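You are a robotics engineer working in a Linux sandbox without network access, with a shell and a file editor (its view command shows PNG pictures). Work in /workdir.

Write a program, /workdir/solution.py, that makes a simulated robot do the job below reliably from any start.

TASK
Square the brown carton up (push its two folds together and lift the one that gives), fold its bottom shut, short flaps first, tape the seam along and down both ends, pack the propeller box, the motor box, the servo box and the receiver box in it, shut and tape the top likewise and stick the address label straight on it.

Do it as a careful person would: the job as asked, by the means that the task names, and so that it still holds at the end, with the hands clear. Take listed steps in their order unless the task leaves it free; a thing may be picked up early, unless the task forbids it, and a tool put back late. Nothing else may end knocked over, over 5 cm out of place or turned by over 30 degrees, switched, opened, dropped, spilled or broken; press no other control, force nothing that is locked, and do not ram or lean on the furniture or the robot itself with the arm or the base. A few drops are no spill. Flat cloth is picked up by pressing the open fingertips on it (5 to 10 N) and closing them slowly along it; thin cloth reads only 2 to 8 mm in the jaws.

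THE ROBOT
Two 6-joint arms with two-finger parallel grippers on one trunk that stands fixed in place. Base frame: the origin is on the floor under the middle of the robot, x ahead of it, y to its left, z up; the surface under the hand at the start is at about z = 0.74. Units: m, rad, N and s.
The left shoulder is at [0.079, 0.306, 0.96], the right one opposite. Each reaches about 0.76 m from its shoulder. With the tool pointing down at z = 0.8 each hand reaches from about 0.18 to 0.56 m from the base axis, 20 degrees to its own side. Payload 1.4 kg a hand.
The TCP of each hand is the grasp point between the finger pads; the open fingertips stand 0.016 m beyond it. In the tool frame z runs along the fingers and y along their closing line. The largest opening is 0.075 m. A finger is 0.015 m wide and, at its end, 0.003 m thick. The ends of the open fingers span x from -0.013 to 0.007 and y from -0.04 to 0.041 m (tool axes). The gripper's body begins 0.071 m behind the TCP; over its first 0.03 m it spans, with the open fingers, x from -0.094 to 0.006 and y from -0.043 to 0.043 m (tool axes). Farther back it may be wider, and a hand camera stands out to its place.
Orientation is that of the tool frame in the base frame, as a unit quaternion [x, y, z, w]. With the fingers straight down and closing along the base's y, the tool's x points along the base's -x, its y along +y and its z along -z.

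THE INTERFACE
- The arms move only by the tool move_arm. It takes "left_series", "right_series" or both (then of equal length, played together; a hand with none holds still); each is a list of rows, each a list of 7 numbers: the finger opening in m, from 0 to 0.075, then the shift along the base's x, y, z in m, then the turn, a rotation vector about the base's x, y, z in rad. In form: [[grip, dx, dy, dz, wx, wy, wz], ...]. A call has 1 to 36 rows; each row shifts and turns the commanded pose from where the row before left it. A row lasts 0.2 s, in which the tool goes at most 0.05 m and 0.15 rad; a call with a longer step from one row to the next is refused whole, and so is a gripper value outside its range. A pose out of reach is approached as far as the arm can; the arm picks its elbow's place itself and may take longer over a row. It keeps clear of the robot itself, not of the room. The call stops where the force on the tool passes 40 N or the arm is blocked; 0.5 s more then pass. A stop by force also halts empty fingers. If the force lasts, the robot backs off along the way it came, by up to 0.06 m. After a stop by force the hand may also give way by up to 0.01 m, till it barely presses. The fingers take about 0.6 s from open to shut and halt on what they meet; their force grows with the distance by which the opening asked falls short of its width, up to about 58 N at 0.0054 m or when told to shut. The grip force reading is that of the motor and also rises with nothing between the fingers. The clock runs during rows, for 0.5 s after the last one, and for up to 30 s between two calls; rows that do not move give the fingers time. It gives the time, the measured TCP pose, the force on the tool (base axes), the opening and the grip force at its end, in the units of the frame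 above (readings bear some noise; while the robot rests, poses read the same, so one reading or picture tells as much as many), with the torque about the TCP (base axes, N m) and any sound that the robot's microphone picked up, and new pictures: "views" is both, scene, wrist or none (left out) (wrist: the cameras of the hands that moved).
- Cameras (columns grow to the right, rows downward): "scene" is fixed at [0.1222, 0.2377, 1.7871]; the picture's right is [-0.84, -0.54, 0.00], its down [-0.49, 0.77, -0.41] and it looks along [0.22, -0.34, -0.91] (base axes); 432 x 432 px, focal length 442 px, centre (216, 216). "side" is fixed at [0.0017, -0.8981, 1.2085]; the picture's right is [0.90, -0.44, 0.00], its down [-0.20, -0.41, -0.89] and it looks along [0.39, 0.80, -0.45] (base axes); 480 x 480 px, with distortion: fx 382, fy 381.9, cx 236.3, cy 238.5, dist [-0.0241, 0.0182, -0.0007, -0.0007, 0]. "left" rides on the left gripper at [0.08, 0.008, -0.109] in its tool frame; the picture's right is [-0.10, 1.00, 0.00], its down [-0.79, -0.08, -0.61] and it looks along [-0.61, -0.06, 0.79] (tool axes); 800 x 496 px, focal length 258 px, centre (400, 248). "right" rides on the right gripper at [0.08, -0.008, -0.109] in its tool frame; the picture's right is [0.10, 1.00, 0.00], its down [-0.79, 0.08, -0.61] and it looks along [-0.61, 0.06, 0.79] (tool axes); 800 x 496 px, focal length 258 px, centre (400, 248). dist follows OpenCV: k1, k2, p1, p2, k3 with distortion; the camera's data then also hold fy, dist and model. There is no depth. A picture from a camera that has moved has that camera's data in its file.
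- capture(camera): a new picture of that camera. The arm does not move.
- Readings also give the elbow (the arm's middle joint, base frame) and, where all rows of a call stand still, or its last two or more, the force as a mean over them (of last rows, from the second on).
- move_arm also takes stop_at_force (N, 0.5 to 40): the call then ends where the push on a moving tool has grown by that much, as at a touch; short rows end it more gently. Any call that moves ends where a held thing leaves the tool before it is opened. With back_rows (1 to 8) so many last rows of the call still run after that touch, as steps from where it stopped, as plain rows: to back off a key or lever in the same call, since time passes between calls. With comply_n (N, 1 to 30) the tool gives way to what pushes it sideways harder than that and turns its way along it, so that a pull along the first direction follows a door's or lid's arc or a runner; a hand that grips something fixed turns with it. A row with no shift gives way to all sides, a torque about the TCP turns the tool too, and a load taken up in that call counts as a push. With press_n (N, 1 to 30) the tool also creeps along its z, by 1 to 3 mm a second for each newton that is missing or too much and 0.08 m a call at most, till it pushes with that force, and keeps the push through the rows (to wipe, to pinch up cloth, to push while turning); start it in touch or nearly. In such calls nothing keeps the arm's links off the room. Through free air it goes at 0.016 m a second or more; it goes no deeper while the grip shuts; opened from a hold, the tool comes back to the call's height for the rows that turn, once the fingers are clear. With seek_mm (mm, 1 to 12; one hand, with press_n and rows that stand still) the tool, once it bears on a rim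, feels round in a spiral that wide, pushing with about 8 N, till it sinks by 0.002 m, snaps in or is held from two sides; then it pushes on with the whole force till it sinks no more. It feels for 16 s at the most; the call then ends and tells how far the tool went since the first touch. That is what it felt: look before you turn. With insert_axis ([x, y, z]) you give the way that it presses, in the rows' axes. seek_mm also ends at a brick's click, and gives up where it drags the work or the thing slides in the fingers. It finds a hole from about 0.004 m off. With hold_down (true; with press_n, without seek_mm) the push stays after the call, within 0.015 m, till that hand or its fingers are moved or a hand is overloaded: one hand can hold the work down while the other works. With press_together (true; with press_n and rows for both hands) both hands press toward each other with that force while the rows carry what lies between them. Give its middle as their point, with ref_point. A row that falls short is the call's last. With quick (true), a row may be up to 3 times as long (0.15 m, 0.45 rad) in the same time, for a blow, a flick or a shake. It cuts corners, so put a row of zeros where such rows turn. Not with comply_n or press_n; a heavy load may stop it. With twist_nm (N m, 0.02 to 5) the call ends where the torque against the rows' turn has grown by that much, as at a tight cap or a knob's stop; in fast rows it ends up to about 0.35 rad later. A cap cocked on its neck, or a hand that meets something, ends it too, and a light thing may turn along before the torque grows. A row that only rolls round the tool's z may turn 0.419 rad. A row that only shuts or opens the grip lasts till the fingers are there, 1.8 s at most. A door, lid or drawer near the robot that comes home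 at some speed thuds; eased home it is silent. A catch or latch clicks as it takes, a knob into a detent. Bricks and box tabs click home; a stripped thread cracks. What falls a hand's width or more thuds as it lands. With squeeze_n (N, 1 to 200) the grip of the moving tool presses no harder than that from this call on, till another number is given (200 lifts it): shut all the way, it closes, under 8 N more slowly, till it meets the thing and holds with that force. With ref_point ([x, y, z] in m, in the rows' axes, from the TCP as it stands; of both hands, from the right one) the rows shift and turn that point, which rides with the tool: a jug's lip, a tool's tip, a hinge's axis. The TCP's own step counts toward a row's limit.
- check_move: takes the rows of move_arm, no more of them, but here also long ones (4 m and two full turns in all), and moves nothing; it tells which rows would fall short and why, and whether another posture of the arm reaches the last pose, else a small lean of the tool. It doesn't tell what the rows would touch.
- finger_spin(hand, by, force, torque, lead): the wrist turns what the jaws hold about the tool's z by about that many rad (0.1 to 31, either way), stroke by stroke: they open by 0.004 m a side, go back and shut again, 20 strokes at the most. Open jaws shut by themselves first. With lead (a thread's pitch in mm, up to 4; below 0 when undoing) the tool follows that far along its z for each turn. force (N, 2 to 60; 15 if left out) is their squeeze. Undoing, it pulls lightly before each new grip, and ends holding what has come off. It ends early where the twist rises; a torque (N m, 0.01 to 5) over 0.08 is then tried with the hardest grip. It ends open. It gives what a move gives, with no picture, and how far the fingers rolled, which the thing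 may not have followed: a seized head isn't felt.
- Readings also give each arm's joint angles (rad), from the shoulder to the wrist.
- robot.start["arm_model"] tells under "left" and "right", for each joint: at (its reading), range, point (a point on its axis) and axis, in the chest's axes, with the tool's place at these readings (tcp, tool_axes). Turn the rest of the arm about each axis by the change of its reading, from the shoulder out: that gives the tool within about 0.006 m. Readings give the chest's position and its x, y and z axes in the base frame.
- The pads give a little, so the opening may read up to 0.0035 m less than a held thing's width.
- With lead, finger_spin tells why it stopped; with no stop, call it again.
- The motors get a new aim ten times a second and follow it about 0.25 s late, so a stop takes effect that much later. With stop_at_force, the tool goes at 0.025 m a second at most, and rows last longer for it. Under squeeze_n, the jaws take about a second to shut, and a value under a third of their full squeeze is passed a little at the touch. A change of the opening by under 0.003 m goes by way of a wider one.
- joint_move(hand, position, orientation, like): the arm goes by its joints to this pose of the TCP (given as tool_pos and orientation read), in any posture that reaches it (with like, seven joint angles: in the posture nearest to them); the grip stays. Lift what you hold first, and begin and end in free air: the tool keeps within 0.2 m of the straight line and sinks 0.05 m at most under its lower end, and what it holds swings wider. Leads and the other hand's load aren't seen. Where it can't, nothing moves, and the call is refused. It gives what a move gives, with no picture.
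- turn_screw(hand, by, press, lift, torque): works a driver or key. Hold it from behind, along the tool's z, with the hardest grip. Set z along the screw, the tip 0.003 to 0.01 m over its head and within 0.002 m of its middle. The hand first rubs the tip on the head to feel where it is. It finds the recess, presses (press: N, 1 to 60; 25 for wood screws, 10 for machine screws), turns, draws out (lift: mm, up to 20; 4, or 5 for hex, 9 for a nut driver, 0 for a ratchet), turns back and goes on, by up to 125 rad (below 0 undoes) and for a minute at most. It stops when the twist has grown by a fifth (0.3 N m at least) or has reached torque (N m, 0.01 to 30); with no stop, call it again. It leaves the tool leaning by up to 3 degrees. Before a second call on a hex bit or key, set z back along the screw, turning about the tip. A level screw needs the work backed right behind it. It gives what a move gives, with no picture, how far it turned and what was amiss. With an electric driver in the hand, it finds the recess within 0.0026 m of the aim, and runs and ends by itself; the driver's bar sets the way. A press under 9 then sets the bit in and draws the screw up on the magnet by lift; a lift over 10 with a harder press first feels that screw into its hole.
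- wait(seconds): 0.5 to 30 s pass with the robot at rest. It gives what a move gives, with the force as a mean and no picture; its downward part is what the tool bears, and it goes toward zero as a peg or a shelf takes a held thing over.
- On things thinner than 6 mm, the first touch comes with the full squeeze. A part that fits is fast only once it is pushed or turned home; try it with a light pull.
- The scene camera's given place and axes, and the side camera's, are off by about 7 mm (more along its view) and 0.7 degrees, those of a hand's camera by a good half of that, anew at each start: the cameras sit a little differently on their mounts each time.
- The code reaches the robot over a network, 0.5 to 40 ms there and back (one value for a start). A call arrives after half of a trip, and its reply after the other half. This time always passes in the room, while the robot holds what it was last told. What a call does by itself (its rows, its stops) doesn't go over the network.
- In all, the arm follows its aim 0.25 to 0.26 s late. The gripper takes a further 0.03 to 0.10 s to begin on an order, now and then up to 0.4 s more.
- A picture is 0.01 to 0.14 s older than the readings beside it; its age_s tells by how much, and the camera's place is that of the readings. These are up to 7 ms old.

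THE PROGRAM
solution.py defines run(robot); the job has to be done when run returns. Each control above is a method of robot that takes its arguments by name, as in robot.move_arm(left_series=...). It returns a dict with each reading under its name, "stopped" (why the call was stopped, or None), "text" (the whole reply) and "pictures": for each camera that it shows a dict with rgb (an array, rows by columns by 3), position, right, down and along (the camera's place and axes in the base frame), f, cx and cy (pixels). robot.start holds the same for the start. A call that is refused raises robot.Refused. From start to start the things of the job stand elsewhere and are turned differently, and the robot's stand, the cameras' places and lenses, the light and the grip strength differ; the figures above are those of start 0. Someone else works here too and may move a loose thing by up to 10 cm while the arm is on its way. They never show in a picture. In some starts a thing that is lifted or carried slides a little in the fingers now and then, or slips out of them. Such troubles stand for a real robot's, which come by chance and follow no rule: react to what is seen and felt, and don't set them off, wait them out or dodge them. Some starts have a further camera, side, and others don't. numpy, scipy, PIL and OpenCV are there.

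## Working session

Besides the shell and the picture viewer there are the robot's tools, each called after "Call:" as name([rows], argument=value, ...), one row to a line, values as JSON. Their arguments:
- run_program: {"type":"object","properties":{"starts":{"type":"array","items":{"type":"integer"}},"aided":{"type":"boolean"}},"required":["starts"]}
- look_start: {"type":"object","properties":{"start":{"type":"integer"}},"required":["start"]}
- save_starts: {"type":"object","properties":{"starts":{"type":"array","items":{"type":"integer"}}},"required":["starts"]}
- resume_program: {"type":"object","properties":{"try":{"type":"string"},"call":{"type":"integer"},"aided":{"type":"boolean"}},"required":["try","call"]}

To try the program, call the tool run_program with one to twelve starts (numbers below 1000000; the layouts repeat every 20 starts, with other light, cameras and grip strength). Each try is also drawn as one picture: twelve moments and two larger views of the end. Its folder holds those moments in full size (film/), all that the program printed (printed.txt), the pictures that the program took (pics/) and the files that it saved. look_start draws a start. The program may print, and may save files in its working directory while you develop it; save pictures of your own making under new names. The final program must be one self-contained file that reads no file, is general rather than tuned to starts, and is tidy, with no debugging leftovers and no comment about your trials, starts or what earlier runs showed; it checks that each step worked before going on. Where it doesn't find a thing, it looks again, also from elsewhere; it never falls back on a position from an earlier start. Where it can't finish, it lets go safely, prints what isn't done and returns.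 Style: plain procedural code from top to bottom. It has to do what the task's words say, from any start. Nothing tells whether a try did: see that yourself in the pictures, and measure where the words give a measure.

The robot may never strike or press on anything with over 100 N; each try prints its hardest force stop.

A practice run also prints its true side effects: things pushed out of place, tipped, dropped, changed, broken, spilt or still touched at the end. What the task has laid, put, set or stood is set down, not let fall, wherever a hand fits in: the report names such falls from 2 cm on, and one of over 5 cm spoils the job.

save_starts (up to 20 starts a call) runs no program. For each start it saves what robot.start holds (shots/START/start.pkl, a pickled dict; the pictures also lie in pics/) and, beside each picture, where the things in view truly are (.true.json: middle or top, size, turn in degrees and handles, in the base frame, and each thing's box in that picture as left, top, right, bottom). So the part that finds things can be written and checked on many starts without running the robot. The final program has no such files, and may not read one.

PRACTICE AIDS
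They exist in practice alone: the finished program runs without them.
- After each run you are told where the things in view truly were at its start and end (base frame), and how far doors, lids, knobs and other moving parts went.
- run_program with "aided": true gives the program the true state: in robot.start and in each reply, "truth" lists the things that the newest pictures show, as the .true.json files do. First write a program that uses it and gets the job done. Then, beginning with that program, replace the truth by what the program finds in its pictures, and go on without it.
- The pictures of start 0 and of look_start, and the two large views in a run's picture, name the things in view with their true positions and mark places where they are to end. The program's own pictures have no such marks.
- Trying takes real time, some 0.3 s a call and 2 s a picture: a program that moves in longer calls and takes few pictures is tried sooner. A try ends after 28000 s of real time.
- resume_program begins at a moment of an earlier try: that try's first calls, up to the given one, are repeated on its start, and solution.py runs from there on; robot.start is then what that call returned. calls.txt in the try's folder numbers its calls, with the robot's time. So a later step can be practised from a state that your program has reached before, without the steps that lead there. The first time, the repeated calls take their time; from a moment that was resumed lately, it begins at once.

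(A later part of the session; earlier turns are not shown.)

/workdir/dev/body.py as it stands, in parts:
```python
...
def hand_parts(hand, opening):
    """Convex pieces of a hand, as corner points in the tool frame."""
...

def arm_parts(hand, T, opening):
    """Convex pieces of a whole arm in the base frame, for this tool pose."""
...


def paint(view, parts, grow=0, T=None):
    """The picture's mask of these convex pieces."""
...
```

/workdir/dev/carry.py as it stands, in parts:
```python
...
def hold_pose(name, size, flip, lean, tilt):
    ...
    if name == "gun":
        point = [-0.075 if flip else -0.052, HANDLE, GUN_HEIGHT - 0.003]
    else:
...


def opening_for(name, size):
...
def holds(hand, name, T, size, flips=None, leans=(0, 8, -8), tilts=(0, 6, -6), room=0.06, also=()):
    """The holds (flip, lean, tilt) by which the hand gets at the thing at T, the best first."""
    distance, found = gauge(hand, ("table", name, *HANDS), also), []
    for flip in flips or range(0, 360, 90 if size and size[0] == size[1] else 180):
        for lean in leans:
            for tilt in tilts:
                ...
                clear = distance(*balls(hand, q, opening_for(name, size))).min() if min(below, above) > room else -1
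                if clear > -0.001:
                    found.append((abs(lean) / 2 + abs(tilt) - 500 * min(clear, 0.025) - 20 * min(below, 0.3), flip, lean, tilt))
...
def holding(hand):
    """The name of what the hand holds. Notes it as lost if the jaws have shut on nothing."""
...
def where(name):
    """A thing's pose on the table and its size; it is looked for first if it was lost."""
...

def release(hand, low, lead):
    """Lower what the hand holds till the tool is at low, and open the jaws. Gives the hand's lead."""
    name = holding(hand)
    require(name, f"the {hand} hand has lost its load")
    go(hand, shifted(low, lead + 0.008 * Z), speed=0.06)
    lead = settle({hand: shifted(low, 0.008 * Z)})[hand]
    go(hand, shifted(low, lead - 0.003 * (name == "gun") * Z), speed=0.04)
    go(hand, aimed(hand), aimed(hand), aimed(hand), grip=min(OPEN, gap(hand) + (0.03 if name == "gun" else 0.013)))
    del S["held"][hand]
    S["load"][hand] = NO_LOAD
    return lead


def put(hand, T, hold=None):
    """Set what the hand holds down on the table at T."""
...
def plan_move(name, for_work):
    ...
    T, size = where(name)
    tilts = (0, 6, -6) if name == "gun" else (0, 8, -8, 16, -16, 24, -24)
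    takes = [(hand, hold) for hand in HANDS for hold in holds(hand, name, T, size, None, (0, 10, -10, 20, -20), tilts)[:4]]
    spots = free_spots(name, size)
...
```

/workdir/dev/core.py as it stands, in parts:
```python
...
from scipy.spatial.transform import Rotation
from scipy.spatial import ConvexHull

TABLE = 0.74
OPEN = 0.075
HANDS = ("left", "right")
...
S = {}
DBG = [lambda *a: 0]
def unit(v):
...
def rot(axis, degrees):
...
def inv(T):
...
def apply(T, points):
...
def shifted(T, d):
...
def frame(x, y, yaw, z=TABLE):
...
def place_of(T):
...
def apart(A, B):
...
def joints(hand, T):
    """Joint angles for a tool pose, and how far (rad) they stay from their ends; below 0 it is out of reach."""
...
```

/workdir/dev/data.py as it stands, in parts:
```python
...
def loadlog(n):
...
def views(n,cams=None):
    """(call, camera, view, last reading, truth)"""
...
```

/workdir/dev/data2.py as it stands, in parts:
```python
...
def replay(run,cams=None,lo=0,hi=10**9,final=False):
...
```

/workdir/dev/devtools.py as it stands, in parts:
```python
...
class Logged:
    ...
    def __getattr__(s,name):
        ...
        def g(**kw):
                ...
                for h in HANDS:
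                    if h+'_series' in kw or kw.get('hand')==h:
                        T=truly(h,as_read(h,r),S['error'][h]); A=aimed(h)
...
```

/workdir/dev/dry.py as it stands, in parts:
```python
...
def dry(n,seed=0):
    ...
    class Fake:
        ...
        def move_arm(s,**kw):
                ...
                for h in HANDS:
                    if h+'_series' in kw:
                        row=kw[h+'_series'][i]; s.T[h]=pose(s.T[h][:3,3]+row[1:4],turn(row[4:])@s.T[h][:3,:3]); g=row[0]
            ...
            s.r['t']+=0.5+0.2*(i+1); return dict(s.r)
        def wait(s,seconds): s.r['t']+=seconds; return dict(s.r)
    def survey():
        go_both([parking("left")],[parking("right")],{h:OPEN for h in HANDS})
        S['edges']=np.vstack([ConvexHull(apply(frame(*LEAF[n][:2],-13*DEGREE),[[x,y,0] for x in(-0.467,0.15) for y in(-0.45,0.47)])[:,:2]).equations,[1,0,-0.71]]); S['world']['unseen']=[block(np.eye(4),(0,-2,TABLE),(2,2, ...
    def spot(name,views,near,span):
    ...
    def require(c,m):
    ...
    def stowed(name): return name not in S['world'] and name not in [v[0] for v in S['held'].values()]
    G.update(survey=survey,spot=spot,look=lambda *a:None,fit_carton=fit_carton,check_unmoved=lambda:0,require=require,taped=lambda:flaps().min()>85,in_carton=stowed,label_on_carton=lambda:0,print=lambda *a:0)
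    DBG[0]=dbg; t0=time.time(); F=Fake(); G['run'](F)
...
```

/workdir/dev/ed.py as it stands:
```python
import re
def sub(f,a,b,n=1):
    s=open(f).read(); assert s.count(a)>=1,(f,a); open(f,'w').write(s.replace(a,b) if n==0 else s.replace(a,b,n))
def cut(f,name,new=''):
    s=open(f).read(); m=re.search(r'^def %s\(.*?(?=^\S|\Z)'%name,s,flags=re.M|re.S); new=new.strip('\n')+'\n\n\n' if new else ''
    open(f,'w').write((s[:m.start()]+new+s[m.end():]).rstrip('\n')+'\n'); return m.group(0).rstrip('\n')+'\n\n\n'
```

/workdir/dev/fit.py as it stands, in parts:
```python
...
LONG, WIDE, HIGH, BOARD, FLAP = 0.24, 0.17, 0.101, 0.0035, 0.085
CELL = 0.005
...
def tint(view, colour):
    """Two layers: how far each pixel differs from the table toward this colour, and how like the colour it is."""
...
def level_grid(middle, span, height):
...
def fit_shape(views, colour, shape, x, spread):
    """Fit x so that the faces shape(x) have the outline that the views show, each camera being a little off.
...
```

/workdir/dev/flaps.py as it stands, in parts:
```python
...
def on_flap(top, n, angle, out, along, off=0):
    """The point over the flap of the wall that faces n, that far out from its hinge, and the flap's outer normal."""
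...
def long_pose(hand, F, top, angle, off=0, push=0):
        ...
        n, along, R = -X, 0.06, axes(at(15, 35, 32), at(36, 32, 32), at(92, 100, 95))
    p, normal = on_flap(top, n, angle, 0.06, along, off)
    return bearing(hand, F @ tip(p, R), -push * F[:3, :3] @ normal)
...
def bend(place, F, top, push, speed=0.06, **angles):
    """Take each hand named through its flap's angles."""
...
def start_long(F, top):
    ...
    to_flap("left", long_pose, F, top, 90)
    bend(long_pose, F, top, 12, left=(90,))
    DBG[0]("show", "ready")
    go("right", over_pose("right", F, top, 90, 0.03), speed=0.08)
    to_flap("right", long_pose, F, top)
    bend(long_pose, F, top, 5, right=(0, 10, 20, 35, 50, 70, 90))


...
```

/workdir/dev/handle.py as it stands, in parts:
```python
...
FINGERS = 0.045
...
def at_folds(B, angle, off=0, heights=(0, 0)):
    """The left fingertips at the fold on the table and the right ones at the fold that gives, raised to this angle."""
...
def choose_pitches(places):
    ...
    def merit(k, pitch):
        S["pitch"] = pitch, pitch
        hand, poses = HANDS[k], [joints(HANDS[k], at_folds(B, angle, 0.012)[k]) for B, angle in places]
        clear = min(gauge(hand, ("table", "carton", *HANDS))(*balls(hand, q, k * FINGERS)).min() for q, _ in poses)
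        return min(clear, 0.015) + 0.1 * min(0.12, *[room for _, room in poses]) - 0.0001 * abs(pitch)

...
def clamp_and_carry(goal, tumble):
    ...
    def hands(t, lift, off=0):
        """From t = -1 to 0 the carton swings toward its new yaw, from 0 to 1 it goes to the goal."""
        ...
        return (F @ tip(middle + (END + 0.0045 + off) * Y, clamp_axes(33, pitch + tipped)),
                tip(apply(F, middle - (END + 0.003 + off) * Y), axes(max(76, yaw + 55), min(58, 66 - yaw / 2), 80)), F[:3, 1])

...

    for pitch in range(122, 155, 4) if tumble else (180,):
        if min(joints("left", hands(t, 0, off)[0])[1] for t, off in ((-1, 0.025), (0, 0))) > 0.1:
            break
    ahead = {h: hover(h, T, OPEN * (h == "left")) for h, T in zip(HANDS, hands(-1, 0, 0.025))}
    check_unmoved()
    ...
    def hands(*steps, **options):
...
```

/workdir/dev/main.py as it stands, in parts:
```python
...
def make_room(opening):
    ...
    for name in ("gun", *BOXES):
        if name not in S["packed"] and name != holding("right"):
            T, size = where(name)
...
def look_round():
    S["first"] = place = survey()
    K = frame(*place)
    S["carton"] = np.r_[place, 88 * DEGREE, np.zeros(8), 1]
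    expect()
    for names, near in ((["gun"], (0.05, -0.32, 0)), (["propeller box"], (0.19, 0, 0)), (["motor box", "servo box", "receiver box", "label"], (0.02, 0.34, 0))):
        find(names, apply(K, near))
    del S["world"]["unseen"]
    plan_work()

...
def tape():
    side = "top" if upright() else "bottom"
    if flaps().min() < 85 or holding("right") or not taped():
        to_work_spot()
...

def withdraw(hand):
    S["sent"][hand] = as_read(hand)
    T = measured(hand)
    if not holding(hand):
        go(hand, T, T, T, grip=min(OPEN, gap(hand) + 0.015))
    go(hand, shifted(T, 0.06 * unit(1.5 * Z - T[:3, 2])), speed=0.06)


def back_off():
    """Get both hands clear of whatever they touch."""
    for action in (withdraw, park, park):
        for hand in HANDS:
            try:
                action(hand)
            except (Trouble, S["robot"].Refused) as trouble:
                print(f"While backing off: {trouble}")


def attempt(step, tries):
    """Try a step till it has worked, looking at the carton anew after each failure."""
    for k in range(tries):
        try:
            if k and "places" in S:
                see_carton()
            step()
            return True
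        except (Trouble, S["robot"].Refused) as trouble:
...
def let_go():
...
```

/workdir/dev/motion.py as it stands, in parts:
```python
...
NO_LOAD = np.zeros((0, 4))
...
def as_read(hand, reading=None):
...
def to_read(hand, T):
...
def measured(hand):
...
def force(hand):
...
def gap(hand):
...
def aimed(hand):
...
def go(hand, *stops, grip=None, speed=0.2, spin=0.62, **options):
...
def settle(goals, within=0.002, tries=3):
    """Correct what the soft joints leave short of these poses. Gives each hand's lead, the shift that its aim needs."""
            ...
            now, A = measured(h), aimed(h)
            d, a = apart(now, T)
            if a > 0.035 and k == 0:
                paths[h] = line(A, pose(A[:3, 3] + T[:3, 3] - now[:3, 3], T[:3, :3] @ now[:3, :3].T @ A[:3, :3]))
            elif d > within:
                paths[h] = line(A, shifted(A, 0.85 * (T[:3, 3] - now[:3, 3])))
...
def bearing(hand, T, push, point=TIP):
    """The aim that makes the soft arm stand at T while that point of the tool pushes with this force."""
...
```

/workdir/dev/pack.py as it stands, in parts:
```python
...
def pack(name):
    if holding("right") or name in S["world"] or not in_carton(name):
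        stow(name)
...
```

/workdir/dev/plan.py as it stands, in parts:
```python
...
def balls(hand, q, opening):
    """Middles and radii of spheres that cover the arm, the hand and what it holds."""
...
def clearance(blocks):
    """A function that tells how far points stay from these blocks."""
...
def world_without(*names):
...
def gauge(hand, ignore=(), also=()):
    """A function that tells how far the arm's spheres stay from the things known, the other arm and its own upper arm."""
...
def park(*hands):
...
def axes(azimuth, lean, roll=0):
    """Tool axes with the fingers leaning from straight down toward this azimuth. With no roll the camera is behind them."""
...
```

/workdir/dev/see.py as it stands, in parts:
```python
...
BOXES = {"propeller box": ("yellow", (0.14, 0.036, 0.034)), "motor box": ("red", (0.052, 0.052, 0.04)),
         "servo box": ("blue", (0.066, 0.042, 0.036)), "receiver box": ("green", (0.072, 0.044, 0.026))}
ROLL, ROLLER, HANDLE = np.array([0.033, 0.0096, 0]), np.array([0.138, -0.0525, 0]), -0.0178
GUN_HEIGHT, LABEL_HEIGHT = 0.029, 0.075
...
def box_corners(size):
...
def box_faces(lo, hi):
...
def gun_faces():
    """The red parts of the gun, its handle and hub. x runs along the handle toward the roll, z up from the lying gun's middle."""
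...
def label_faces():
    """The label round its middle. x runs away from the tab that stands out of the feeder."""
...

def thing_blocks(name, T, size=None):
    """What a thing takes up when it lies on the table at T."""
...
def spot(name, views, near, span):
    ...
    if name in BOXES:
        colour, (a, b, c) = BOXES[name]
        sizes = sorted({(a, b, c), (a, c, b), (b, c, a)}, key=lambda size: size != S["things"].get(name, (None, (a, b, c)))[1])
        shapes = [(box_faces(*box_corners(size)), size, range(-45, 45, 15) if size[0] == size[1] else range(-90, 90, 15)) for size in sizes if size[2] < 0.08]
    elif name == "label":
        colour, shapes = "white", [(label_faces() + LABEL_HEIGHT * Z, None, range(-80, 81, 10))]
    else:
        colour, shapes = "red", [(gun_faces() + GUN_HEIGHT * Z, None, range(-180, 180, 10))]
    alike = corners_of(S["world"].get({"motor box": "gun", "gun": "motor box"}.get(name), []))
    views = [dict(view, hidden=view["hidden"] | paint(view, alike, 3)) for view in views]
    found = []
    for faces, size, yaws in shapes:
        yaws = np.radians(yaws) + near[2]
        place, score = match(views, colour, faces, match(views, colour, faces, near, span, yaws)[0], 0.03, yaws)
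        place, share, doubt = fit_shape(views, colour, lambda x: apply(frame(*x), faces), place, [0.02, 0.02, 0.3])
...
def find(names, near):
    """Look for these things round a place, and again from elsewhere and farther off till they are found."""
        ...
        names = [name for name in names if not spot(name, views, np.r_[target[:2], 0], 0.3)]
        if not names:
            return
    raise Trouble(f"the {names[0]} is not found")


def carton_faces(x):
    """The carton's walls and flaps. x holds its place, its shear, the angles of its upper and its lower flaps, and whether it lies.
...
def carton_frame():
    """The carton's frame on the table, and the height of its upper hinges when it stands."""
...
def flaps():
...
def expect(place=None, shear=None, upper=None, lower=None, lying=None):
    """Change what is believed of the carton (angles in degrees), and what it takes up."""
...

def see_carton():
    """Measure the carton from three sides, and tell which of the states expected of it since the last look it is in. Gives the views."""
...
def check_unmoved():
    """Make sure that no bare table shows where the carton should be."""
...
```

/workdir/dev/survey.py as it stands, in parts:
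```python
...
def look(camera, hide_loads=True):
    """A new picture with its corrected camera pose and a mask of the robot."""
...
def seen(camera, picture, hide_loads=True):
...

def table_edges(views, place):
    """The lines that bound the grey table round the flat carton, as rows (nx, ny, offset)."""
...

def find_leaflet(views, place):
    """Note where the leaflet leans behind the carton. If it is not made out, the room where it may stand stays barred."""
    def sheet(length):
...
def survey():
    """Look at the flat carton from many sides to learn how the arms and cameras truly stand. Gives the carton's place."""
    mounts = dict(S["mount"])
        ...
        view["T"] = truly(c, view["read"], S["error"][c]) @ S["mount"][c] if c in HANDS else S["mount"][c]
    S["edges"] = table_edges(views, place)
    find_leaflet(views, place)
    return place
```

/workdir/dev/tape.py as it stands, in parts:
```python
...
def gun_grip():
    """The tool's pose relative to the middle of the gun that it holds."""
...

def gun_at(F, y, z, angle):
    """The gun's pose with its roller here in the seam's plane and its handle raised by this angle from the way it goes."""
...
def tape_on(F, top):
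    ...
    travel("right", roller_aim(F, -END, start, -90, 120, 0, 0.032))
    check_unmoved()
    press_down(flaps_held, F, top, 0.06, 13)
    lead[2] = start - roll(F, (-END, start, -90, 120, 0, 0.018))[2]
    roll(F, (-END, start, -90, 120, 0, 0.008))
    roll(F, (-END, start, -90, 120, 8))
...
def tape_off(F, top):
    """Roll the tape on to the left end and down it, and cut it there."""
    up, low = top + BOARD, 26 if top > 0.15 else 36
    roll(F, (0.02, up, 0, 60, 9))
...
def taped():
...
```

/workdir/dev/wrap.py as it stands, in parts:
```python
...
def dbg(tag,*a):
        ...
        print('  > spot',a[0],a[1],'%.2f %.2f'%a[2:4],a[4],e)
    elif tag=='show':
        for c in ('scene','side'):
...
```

```bash
cd /workdir/dev; cp -r ../dev ../tmp/dev_069; cat > e.py <<'E'
from ed import *
# settle guard
sub('motion.py','''            d, a = apart(now, T)
            if a > 0.035''','''            d, a = apart(now, T)
            if np.linalg.norm(force(h)) > 15:
                continue
            if a > 0.035''')
# table
t=cut('survey.py','table_edges')
sub('survey.py','''    S["edges"] = table_edges(views, place)
    find_leaflet(views, place)
    return place''','''    find_leaflet(views, place)
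    return place, views''')
sub('survey.py',"Gives the carton's place.","Gives the carton's place and the views.")
sub('see.py','''        if not names:
            return
''','''        if not names:
            return views
''')
sub('see.py','def carton_faces(x):','''def table_edges(views):
    """The table's near, left and right edge, as rows (nx, ny, offset)."""
    cells = level_grid(S["carton"], 0.65, TABLE)
    votes = np.sign(sum(table_map(view, "table", cells) for view in views)).ravel()
    cells = cells.reshape(-1, 3)
    votes[clearance(world_without("table", "stand", "leaflet"))(cells) < 0.02] = 1
    cells = cells[:, :2] - S["carton"][:2]

    def edge(n, width):
        band = (cells @ n > 0) & (np.abs(cells @ n[::-1] * 0 + cells @ (-n[1], n[0])) < width)
        gains = np.cumsum(np.bincount((cells[band] @ n / CELL).astype(int), votes[band]))
        return gains.max(), *n, -gains.argmax() * CELL - n @ S["carton"][:2]

    fits = [np.array([edge((rot(Z, yaw) @ n)[:2], width) for n, width in ((-X, 0.4), (Y, 0.15), (-Y, 0.15))]) for yaw in range(-35, 36)]
    return max(fits, key=lambda fit: fit[:, 0].sum())[:, 1:]


def carton_faces(x):'''.replace('cells @ n[::-1] * 0 + ',''))
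sub('main.py','S["first"] = place = survey()','place, views = survey()\n    S["first"] = place')
sub('main.py','''        find(names, apply(K, near))
    del S["world"]["unseen"]
''','''        views += find(names, apply(K, near))
    del S["world"]["unseen"]
    S["edges"] = table_edges(views)
''')
sub('core.py','from scipy.spatial import ConvexHull\n','')
sub('dry.py',"S['edges']=np.vstack([ConvexHull(","S['edges0']=np.vstack([__import__('scipy.spatial').spatial.ConvexHull(")
sub('dry.py',"return place_of(K)","return place_of(K),[]")
sub('dry.py',"G.update(survey=survey,","G.update(table_edges=lambda v:S['edges0'],check_things=lambda v:0,check_grip=lambda:0,survey=survey,")
sub('dry.py',"        def wait(s,","        def joint_move(s,**kw): return dict(s.r)\n        def wait(s,")
# things that were moved
sub('see.py','def see_carton():','''def check_things(views):
    """Look for the things that are no longer where they were noted."""
    scene = views[0]
    hidden = scene["hidden"] | paint(scene, carton_faces(S["carton"]), 3)
    for name in ("gun", *BOXES):
        if name in S["world"]:
            T, size = S["things"][name]
            shown = paint(scene, apply(T, faces_of(name, size))) > hidden
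            like = tint(scene, colour_of(name))[..., 1][shown]
            if len(like) > 100 and like.mean() < 0.4:
                DBG[0]("moved", name, like.mean())
                if not spot(name, views, place_of(T), 0.15):
                    del S["world"][name]


def see_carton():''')
sub('see.py','''            expect()
            return views''','''            expect()
            check_things(views)
            return views''')
sub('see.py','def thing_blocks(','''def faces_of(name, size):
    """The coloured faces of a thing that lies at the origin."""
    if name in BOXES:
        return box_faces(*box_corners(size))
    return gun_faces() + GUN_HEIGHT * Z if name == "gun" else label_faces() + LABEL_HEIGHT * Z


def colour_of(name):
    return BOXES[name][0] if name in BOXES else "red" if name == "gun" else "white"


def thing_blocks(''')
sub('see.py','''        colour, (a, b, c) = BOXES[name]
''','''        a, b, c = BOXES[name][1]
''')
sub('see.py','''[(box_faces(*box_corners(size)), size, range(-45''','''[(size, range(-45''')
sub('see.py','''    elif name == "label":
        colour, shapes = "white", [(label_faces() + LABEL_HEIGHT * Z, None, range(-80, 81, 10))]
    else:
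        colour, shapes = "red", [(gun_faces() + GUN_HEIGHT * Z, None, range(-180, 180, 10))]
''','''    else:
        shapes = [(None, range(-180, 180, 10) if name == "gun" else range(-80, 81, 10))]
''')
sub('see.py','''    found = []
    for faces, size, yaws in shapes:
        yaws = np.radians(yaws) + near[2]
''','''    colour, found = colour_of(name), []
    for size, yaws in shapes:
        faces, yaws = faces_of(name, size), np.radians(yaws) + near[2]
''')
# holds
sub('carry.py','point = [-0.075 if flip else -0.052, HANDLE, GUN_HEIGHT - 0.003]','point = [-0.075 if flip else -0.052, HANDLE, GUN_HEIGHT - 0.003 - 0.0012 * min(0, lean + 10) * bool(flip)]')
sub('carry.py','''    distance, found = gauge(hand, ("table", name, *HANDS), also), []
''','''    distance, found = gauge(hand, ("table", name, *HANDS), also), []
    beneath = clearance(S["world"]["table"] + thing_blocks(name, T, size))
''')
sub('carry.py','''                if clear > -0.001:''','''                if clear > -0.001 and beneath(apply(low, hand_body(hand, opening_for(name, size)))).min() > 0.002:''')
sub('body.py','def arm_parts(','''def hand_body(hand, opening):
    """Corner points of the hand behind its fingers, in the tool frame."""
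    points = np.vstack(hand_parts(hand, opening))
    return points[points[:, 2] < -0.04]


def arm_parts(''')
sub('carry.py','''    tilts = (0, 6, -6) if name == "gun" else (0, 8, -8, 16, -16, 24, -24)
    takes = [(hand, hold) for hand in HANDS for hold in holds(hand, name, T, size, None, (0, 10, -10, 20, -20), tilts)[:4]]''','''    tilts = (0, 6, -6) if name == "gun" else (0, 8, -8, 16, -16, 24, -24)
    takes = [(hand, hold) for hand in HANDS for hold in holds(hand, name, T, size, None, (0, 10, -10, 15, -15, 20, -20), tilts)[:4]]''')
cut('carry.py','release','''def release(hand, low, lead):
    """Lower what the hand holds till the tool is at low or it rests, and open the jaws. Gives the hand's lead."""
    name = holding(hand)
    require(name, f"the {hand} hand has lost its load")
    for height in (0.026, 0.017, 0.008, -0.003 * (name == "gun")):
        go(hand, shifted(low, lead + height * Z), speed=0.06)
        if force(hand)[2] > 10:
            break
        if height == 0.008:
            lead = settle({hand: shifted(low, height * Z)})[hand]
    go(hand, aimed(hand), aimed(hand), aimed(hand), grip=min(OPEN, gap(hand) + (0.03 if name == "gun" else 0.013)))
    del S["held"][hand]
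    S["load"][hand] = NO_LOAD
    return lead''')
# pitches
sub('handle.py','''        hand, poses = HANDS[k], [joints(HANDS[k], at_folds(B, angle, 0.012)[k]) for B, angle in places]
        clear = min(gauge(hand, ("table", "carton", *HANDS))(*balls(hand, q, k * FINGERS)).min() for q, _ in poses)
        return min(clear, 0.015) + 0.1 * min(0.12, *[room for _, room in poses]) - 0.0001 * abs(pitch)''','''        hand, poses = HANDS[k], [at_folds(B, angle, 0.012)[k] for B, angle in places]
        clear = min(gauge(hand, ("table", "carton", *HANDS))(*balls(hand, joints(hand, T)[0], k * FINGERS)).min() for T in poses)
        over_table = apply(poses[0], hand_body(hand, k * FINGERS))[:, 2].min() - TABLE
        DBG[0]("merit", k, pitch, clear, over_table)
        return min(clear, 0.015) + 3 * min(over_table, 0.008) + 0.1 * min(0.12, *[joints(hand, T)[1] for T in poses]) - 0.0001 * abs(pitch)''')
# clamp
sub('handle.py','axes(max(76, yaw + 55), min(58','axes(max(76, yaw + 55 - skew), min(58')
sub('handle.py','''    for pitch in range(122, 155, 4) if tumble else (180,):
        if min(joints("left", hands(t, 0, off)[0])[1] for t, off in ((-1, 0.025), (0, 0))) > 0.1:
            break
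''','''    skew = 0
    for pitch in range(122, 155, 4) if tumble else (180,):
        if min(joints("left", hands(t, 0, off)[0])[1] for t, off in ((-1, 0.025), (0, 0))) > 0.1:
            break
    while skew < 20 and min(joints("right", bearing("right", R, push * a))[1] for _, R, a in (hands(t, 0.02) for t in (-1, 1))) < 0.06:
        skew += 4
''')
# flaps
sub('flaps.py','p, normal = on_flap(top, n, angle, 0.06, along, off)','p, normal = on_flap(top, n, angle, at(0.068, 0.064, 0.06), along, off)')
sub('flaps.py','''    bend(long_pose, F, top, 12, left=(90,))
''','''    go("left", bearing("left", long_pose("left", F, top, 90), -18 * Z - 3 * F[:3, 0]), speed=0.06)
''')
sub('flaps.py','''    bend(long_pose, F, top, 5, right=(0, 10, 20, 35, 50, 70, 90))
''','''    bend(long_pose, F, top, 5, right=(0, 10, 20, 35))
    DBG[0]("show", "near")
    bend(long_pose, F, top, 5, right=(50, 70, 90))
''')
# tape
sub('tape.py','up, low = top + BOARD, 26 if top > 0.15 else 36','up, low = top + BOARD, 36')
sub('tape.py','def gun_at(','''def check_grip():
    """Look how the gun lies in the jaws, and allow for a small shift."""
    name, hold, grip = S["held"]["right"]
    hub = faces_of(name, None)[6:]
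    shift, share, _ = fit_shape([look("right", False)], "red", lambda x: apply(measured("right") @ inv(grip), hub + x), np.zeros(3), [0.006] * 3)
    DBG[0]("grip", shift, share)
    require(share > 0.5 and np.linalg.norm(shift) < 0.008, "the gun has slid in the jaws")
    S["held"]["right"] = name, hold, shifted(grip, -shift)


def gun_at(''')
sub('tape.py','''    check_unmoved()
    press_down(flaps_held, F, top, 0.06, 13)
''','''    check_unmoved()
    press_down(flaps_held, F, top, 0.06, 13)
    check_grip()
''')
# backing off
cut('main.py','withdraw','''def withdraw(hand):
    """Let go of what is only pinched, and draw the hand back and up from whatever it touches."""
    T = measured(hand)
    go(hand, T, speed=0.08)
    if not holding(hand):
        go(hand, T, T, T, grip=min(OPEN, gap(hand) + 0.015))
    for away in (unit(1.5 * Z - T[:3, 2]), Z, unit(Z + X), X):
        if joints(hand, shifted(T, 0.06 * away))[1] > -0.02:
            go(hand, shifted(T, 0.06 * away), speed=0.06)
            break
    if np.any(np.greater(apart(as_read(hand), S["sent"][hand]), (0.012, 0.08))):
        S["sent"][hand] = as_read(hand)


def rest(hand):
    """Park the hand and give it that pose outright, since a stop leaves its aim in doubt."""
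    park(hand)
    T = to_read(hand, parking(hand))
    S["reading"] = S["robot"].joint_move(hand=hand, position=T[:3, 3].tolist(), orientation=Rotation.from_matrix(T[:3, :3]).as_quat().tolist(),
                                         like=list(S["reading"][hand + "_joint angles"]))
    S["sent"][hand] = T''')
sub('main.py','for action in (withdraw, park, park):','for action in (withdraw, park, rest):')
sub('main.py','''            if k and "places" in S:
                see_carton()
''','''            if k and "places" in S:
                see_carton()
                let_go()
''')
sub('main.py','if flaps().min() < 85 or holding("right") or not taped():','if flaps().min() < 85 or not taped():')
sub('main.py',''' and name != holding("right"):''',':')
sub('pack.py','if holding("right") or name in S["world"] or','if name in S["world"] or')
sub('wrap.py',"    elif tag=='show':","    elif tag=='merit': pass\n    elif tag=='show':")
sub('wrap.py',"if h+'_series' in kw:","if h+'_series' in kw or kw.get('hand')==h:")
E
python3 e.py; cat > t_y.py <<'E'
from data2 import *
from main import *
import time
ims=[]
for run in ['069_start11','069_start9','069_start1','069_start3','069_start12','069_start14','069_start16','069_start26']:
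    d,L=loadlog(run); hi,st=[(k,st) for k,n,kw,e,st in L if 'places' in st][0]
    vs=[v for v in replay(run,None,1,hi,True) if v['camera']!='side']
    if run=='069_start16': vs=[v for v in vs if v['k']>45]
    S.update(st)
    place=S['first']; cells=level_grid(np.array([0.4,-0.15]),0.7,TABLE)
    vote=sum(table_map(v,'table',cells) for v in vs); n=sum(np.abs(table_map(v,'table',cells))>0 for v in vs)
    im=np.zeros(vote.shape+(3,),np.uint8); im[vote>0.3]=(200,200,200); im[vote<-0.3]=(120,60,30); im[n==0]=(0,0,120)
    t0=time.time(); E=table_edges(vs); print(run,E.round(3).tolist(),round(time.time()-t0,1),'width',-E[1,2]-E[2,2]); new=(cells[...,:2]@E[:,:2].T+E[:,2]).max(-1); im[np.abs(new)<0.003]=(0,255,0)
    ims.append(im[::-1,::-1][30:210])
cv2.imwrite('../tmp/m.png',np.vstack([np.hstack(ims[:4]),np.hstack(ims[4:])])[...,::-1])
for v in replay('069_start16',['right'],389,389):
    S['load']['right']=NO_LOAD; import tape; tape.look=lambda *a: dict(v,hidden=seen('right',dict(v,position=[0,0,0],right=X,down=Y,along=Z,cx=400,cy=248),False)['hidden']); DBG[0]=print; check_grip()
E
python3 t_y.py
```

```text
069_start11 [[-0.999, 0.052, 0.16], [0.052, 0.999, -0.356], [-0.052, -0.999, -0.514]] 1.2 width 0.87
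069_start9 [[-0.982, 0.191, 0.197], [0.191, 0.982, -0.316], [-0.191, -0.982, -0.559]] 0.9 width 0.875
069_start1 [[-0.99, 0.139, 0.173], [0.139, 0.99, -0.44], [-0.139, -0.99, -0.495]] 1.2 width 0.935
069_start3 [[-0.978, 0.208, 0.281], [0.208, 0.978, -0.388], [-0.208, -0.978, -0.492]] 1.3 width 0.8800000000000001
069_start12 [[-0.974, 0.225, 0.283], [0.225, 0.974, -0.402], [-0.225, -0.974, -0.538]] 1.3 width 0.9400000000000002
069_start14 [[-0.982, 0.191, 0.201], [0.191, 0.982, -0.273], [-0.191, -0.982, -0.582]] 1.2 width 0.855
069_start16 [[-0.982, 0.191, 0.146], [0.191, 0.982, -0.309], [-0.191, -0.982, -0.631]] 1.2 width 0.9400000000000001
069_start26 [[-0.974, 0.225, 0.277], [0.225, 0.974, -0.401], [-0.225, -0.974, -0.544]] 1.2 width 0.9450000000000001
grip [ 0.0001 -0.0006  0.005 ] 0.9615384615384616
```

View /workdir/tmp/m.png

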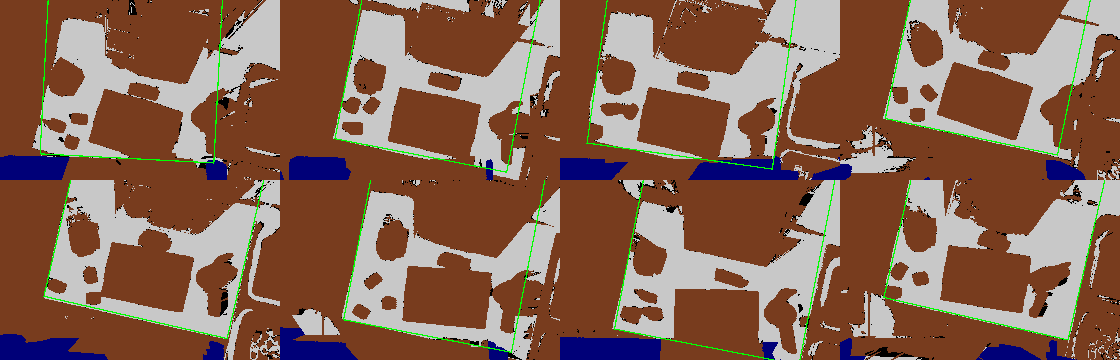

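```bash
cd /workdir/dev; cat > e.py <<'E'
from ed import *
cut('see.py','table_edges','''def table_edges(views):
    """The table's near, left and right edge, as rows (nx, ny, offset)."""
    cells = level_grid(S["carton"], 0.75, TABLE)
    votes = np.where(sum(table_map(view, "table", cells) for view in views).ravel() > 0.3, 1, -0.5)
    votes[clearance(world_without("table", "stand", "leaflet"))(cells.reshape(-1, 3)) < 0.02] = 1
    cells = cells.reshape(-1, 3) - frame(*S["carton"][:3])[:3, 3]

    def edge(n, along, least, most, beyond):
        band = (cells @ n > beyond) & (cells @ along > least) & (cells @ along < most)
        gains = np.cumsum(np.bincount((cells[band] @ n / CELL).astype(int), votes[band]))
        return gains.max(), *n[:2], -gains.argmax() * CELL - n[:2] @ S["carton"][:2]

    fits = [np.array([edge(-x, y, -0.4, 0.4, 0), edge(y, x, -0.15, 0.4, 0.3), edge(-y, x, -0.15, 0.4, 0.3)])
            for x, y, _ in (rot(Z, yaw).T for yaw in range(-35, 36))]
    return max(fits, key=lambda fit: fit[:, 0].sum())[:, 1:]''')
E
python3 e.py; python3 t_y.py | cut -c1-150; cat > t_z.py <<'E'
from data import *
from main import *
for run in ['069_start26','069_start14','069_start16','068_start2','068_start6']:
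    d,L=loadlog(run); last=None
    for k,name,kw,e,st in L:
        if 'left_tool_pos' in e: last=e
        T={t['name']:t for t in e.get('truth',[])}
        if name=='capture' and kw['camera']=='scene' and 'right' in st['held'] and st['held']['right'][0]=='gun' and 'red tape gun' in T and 'brown carton' in T and 'brown carton back wall' in T and st['held']['right'][1]==(0,-10,0):
            S.update(st); S['reading']=last
            G=measured('right')@inv(gun_grip()); c=np.array(T['red tape gun']['centre']); m=(np.array(T['brown carton']['centre'])+T['brown carton back wall']['centre'])/2
            Ft=frame(m[0],m[1],np.radians(T['brown carton']['yaw']+90)); F=carton_frame()[0]
            print(run,k,'true gun in model gun',apply(inv(G),c).round(4),'true gun x in true carton %.4f'%apply(inv(Ft),c)[0],'model in model %.4f'%apply(inv(F),G[:3,3])[0],'carton err %.4f'%apply(inv(F),m)[0],'roll',G[:3,2]@F[:3,1:3].round(2))
E
python3 t_z.py
```

```text
069_start11 [[-0.998, 0.07, 0.157], [0.07, 0.998, -0.361], [-0.07, -0.998, -0.609]] 1.7 width 0.97
069_start9 [[-0.974, 0.225, 0.192], [0.225, 0.974, -0.329], [-0.225, -0.974, -0.611]] 1.7 width 0.9400000000000001
069_start1 [[-0.993, 0.122, 0.172], [0.122, 0.993, -0.434], [-0.122, -0.993, -0.576]] 1.4 width 1.0100000000000002
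069_start3 [[-0.974, 0.225, 0.282], [0.225, 0.974, -0.401], [-0.225, -0.974, -0.539]] 1.5 width 0.9400000000000001
069_start12 [[-0.974, 0.225, 0.278], [0.225, 0.974, -0.402], [-0.225, -0.974, -0.598]] 1.8 width 1.0
069_start14 [[-0.974, 0.225, 0.202], [0.225, 0.974, -0.287], [-0.225, -0.974, -0.653]] 1.6 width 0.94
069_start16 [[-0.978, 0.208, 0.144], [0.208, 0.978, -0.314], [-0.208, -0.978, -0.631]] 1.3 width 0.945
069_start26 [[-0.974, 0.225, 0.277], [0.225, 0.974, -0.401], [-0.225, -0.974, -0.539]] 1.5 width 0.9400000000000001
grip [ 0.0001 -0.0006  0.005 ] 0.9615384615384616
069_start26 240 true gun in model gun [-0.0069  0.0022  0.0001] true gun x in true carton 0.0030 model in model 0.0008 carton err -0.0009 roll [0.0223 0.0057]
069_start26 247 true gun in model gun [-0.0093  0.0054  0.0008] true gun x in true carton 0.0011 model in model -0.0000 carton err -0.0005 roll [-0.0037  0.01  ]
069_start26 272 true gun in model gun [-0.0049 -0.0027  0.0019] true gun x in true carton 0.0089 model in model 0.0006 carton err 0.0015 roll [-0.0033  0.0203]
069_start26 604 true gun in model gun [-0.0046  0.0022  0.0008] true gun x in true carton 0.0021 model in model 0.0018 carton err -0.0009 roll [0.0166 0.0059]
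069_start26 612 true gun in model gun [-0.0081  0.0058  0.0005] true gun x in true carton 0.0019 model in model 0.0011 carton err -0.0009 roll [-0.0122  0.004 ]
069_start26 635 true gun in model gun [-0.0019 -0.0021  0.002 ] true gun x in true carton -0.0012 model in model 0.0006 carton err -0.0005 roll [-0.0234  0.0123]
069_start14 292 true gun in model gun [-0.0033  0.0063  0.0073] true gun x in true carton -0.0075 model in model -0.0004 carton err -0.0027 roll [0.0209 0.0091]
069_start14 301 true gun in model gun [-0.0061  0.0082  0.0082] true gun x in true carton -0.0091 model in model -0.0020 carton err -0.0032 roll [0.0008 0.0107]
069_start14 328 true gun in model gun [ 0.0022 -0.0035  0.0128] true gun x in true carton 0.0097 model in model -0.0002 carton err 0.0009 roll [-0.0096  0.0157]
069_start14 663 true gun in model gun [-0.0012  0.005   0.0041] true gun x in true carton -0.0028 model in model 0.0048 carton err -0.0013 roll [ 0.0051 -0.0046]
069_start14 672 true gun in model gun [-0.0062  0.0075  0.005 ] true gun x in true carton -0.0065 model in model 0.0013 carton err -0.0013 roll [-0.0232 -0.015 ]
069_start14 699 true gun in model gun [ 0.0035 -0.0015  0.0113] true gun x in true carton -0.0067 model in model -0.0010 carton err -0.0017 roll [-0.0328  0.0213]
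069_start16 346 true gun in model gun [-0.0007  0.0031  0.0067] true gun x in true carton -0.0047 model in model -0.0009 carton err -0.0017 roll [0.0008 0.0095]
069_start16 355 true gun in model gun [-0.0039  0.0064  0.0076] true gun x in true carton -0.0029 model in model 0.0006 carton err -0.0028 roll [-0.0248  0.0082]
069_start16 377 true gun in model gun [ 0.001  -0.0046  0.0052] true gun x in true carton -0.0016 model in model 0.0018 carton err -0.0028 roll [-0.0224 -0.0138]
069_start16 394 true gun in model gun [-0.0011  0.0034  0.0062] true gun x in true carton -0.0086 model in model -0.0034 carton err -0.0004 roll [0.0254 0.0331]
069_start16 403 true gun in model gun [-0.0034  0.0057  0.0065] true gun x in true carton -0.0025 model in model 0.0004 carton err -0.0029 roll [-0.0165  0.035 ]
069_start16 429 true gun in model gun [-0.0047 -0.0037  0.0063] true gun x in true carton 0.0131 model in model -0.0007 carton err -0.0078 roll [-0.0062  0.0102]
068_start2 260 true gun in model gun [-0.0022 -0.0012  0.0012] true gun x in true carton 0.0012 model in model 0.0005 carton err 0.0001 roll [0.0275 0.0101]
068_start2 268 true gun in model gun [-0.0035  0.0028  0.0019] true gun x in true carton 0.0002 model in model 0.0008 carton err 0.0004 roll [-0.0005  0.0085]
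068_start2 289 true gun in model gun [-0.0053 -0.0055  0.0001] true gun x in true carton 0.0038 model in model 0.0023 carton err -0.0032 roll [ 0.0007 -0.0118]
068_start2 304 true gun in model gun [-0.001  -0.0023  0.0007] true gun x in true carton -0.0071 model in model -0.0048 carton err 0.0010 roll [0.0181 0.0325]
068_start2 313 true gun in model gun [-0.0031  0.0016  0.002 ] true gun x in true carton 0.0016 model in model 0.0003 carton err -0.0037 roll [-0.023   0.0353]
068_start2 334 true gun in model gun [-0.0051 -0.0058  0.0001] true gun x in true carton 0.0104 model in model 0.0048 carton err -0.0051 roll [ 0.01   -0.0092]
068_start2 349 true gun in model gun [-0.0013 -0.0016 -0.0002] true gun x in true carton 0.0005 model in model 0.0011 carton err -0.0001 roll [0.0282 0.0074]
068_start2 358 true gun in model gun [-0.0042  0.0035  0.0013] true gun x in true carton 0.0026 model in model -0.0002 carton err -0.0051 roll [ 0.0203 -0.0012]
068_start2 381 true gun in model gun [-0.0027 -0.0044 -0.0007] true gun x in true carton 0.0069 model in model -0.0050 carton err -0.0101 roll [ 0.0699 -0.011 ]
068_start6 219 true gun in model gun [-0.0022 -0.0018 -0.0022] true gun x in true carton 0.0030 model in model 0.0040 carton err -0.0017 roll [ 0.0159 -0.0059]
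068_start6 228 true gun in model gun [-0.0076  0.003  -0.0006] true gun x in true carton -0.0015 model in model 0.0008 carton err -0.0012 roll [-0.0051  0.011 ]
068_start6 253 true gun in model gun [-0.0075 -0.0031  0.005 ] true gun x in true carton 0.0023 model in model 0.0007 carton err -0.0026 roll [-0.0029  0.0244]
068_start6 603 true gun in model gun [-0.0016 -0.0018 -0.0039] true gun x in true carton 0.0018 model in model 0.0002 carton err -0.0008 roll [0.0122 0.0068]
068_start6 611 true gun in model gun [-0.0066  0.0024 -0.0016] true gun x in true carton 0.0013 model in model 0.0015 carton err -0.0008 roll [-0.0159  0.0002]
068_start6 631 true gun in model gun [-0.0007 -0.0003  0.0037] true gun x in true carton 0.0027 model in model 0.0033 carton err -0.0008 roll [-0.0089 -0.0009]
068_start6 644 true gun in model gun [-0.0066  0.0007 -0.0009] true gun x in true carton -0.3406 model in model -0.3123 carton err 0.0096 roll [0.1431 0.9433]
068_start6 646 true gun in model gun [-0.0035 -0.001  -0.0024] true gun x in true carton 0.0006 model in model 0.0022 carton err -0.0003 roll [0.0373 0.0074]
068_start6 655 true gun in model gun [-0.0073  0.0029 -0.0014] true gun x in true carton -0.0024 model in model -0.0001 carton err -0.0003 roll [ 0.0328 -0.0061]
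068_start6 677 true gun in model gun [-0.0003 -0.0028  0.0039] true gun x in true carton 0.0017 model in model 0.0020 carton err -0.0003 roll [ 0.0085 -0.0267]
068_start6 690 true gun in model gun [-0.0057  0.0004 -0.0011] true gun x in true carton -0.3546 model in model -0.3446 carton err 0.0066 roll [0.1563 0.9463]
068_start6 692 true gun in model gun [-0.0027 -0.0012 -0.003 ] true gun x in true carton 0.0001 model in model -0.0013 carton err -0.0006 roll [0.0215 0.0133]
068_start6 701 true gun in model gun [-0.0048  0.0023 -0.0016] true gun x in true carton 0.0008 model in model 0.0005 carton err -0.0006 roll [-0.0014  0.0133]
068_start6 724 true gun in model gun [ 0.0004 -0.0023  0.0036] true gun x in true carton -0.0038 model in model -0.0028 carton err -0.0008 roll [-0.0086 -0.0213]
```

```bash
cd /workdir/dev; cat > e.py <<'E'
from ed import *
sub('see.py','''    votes = np.where(sum(table_map(view, "table", cells) for view in views).ravel() > 0.3, 1, -0.5)
    votes[clearance(world_without("table", "stand", "leaflet"))(cells.reshape(-1, 3)) < 0.02] = 1
''','''    grey = (sum(table_map(view, "table", cells) for view in views) > 0.3).astype(np.uint8)
    near = clearance(world_without("table", "stand", "leaflet"))(cells.reshape(-1, 3))
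    parts = cv2.connectedComponents(cv2.morphologyEx(grey | (near < 0.01).reshape(grey.shape), cv2.MORPH_OPEN, np.ones((5, 5))))[1]
    votes = np.where((parts == parts[len(parts) // 2, len(parts) // 2]).ravel() | (near < 0.02), 1, -0.6)
''')
sub('see.py','key=lambda fit: fit[:, 0].sum())','key=lambda fit: fit[:, 0] @ (0.3, 1, 1))')
sub('tape.py','np.linalg.norm(shift) < 0.008','np.linalg.norm(shift) < 0.012')
E
python3 e.py; python3 t_y.py | cut -c1-150
```

```text
069_start11 [[-0.995, 0.105, 0.155], [0.105, 0.995, -0.368], [-0.105, -0.995, -0.502]] 1.3 width 0.87
069_start9 [[-0.974, 0.225, 0.192], [0.225, 0.974, -0.329], [-0.225, -0.974, -0.611]] 3.2 width 0.9400000000000001
069_start1 [[-0.914, -0.407, 0.061], [-0.407, 0.914, -0.194], [0.407, -0.914, -1.181]] 3.3 width 1.375
069_start3 [[-0.974, 0.225, 0.282], [0.225, 0.974, -0.401], [-0.225, -0.974, -0.509]] 1.3 width 0.91
069_start12 [[-0.974, 0.225, 0.278], [0.225, 0.974, -0.402], [-0.225, -0.974, -0.538]] 1.9 width 0.9400000000000002
069_start14 [[-0.974, 0.225, 0.202], [0.225, 0.974, -0.287], [-0.225, -0.974, -0.648]] 1.8 width 0.9349999999999999
069_start16 [[-0.978, 0.208, 0.144], [0.208, 0.978, -0.314], [-0.208, -0.978, -0.631]] 1.8 width 0.945
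069_start26 [[-0.974, 0.225, 0.277], [0.225, 0.974, -0.401], [-0.225, -0.974, -0.539]] 2.2 width 0.9400000000000001
grip [ 0.0001 -0.0006  0.005 ] 0.9615384615384616
```

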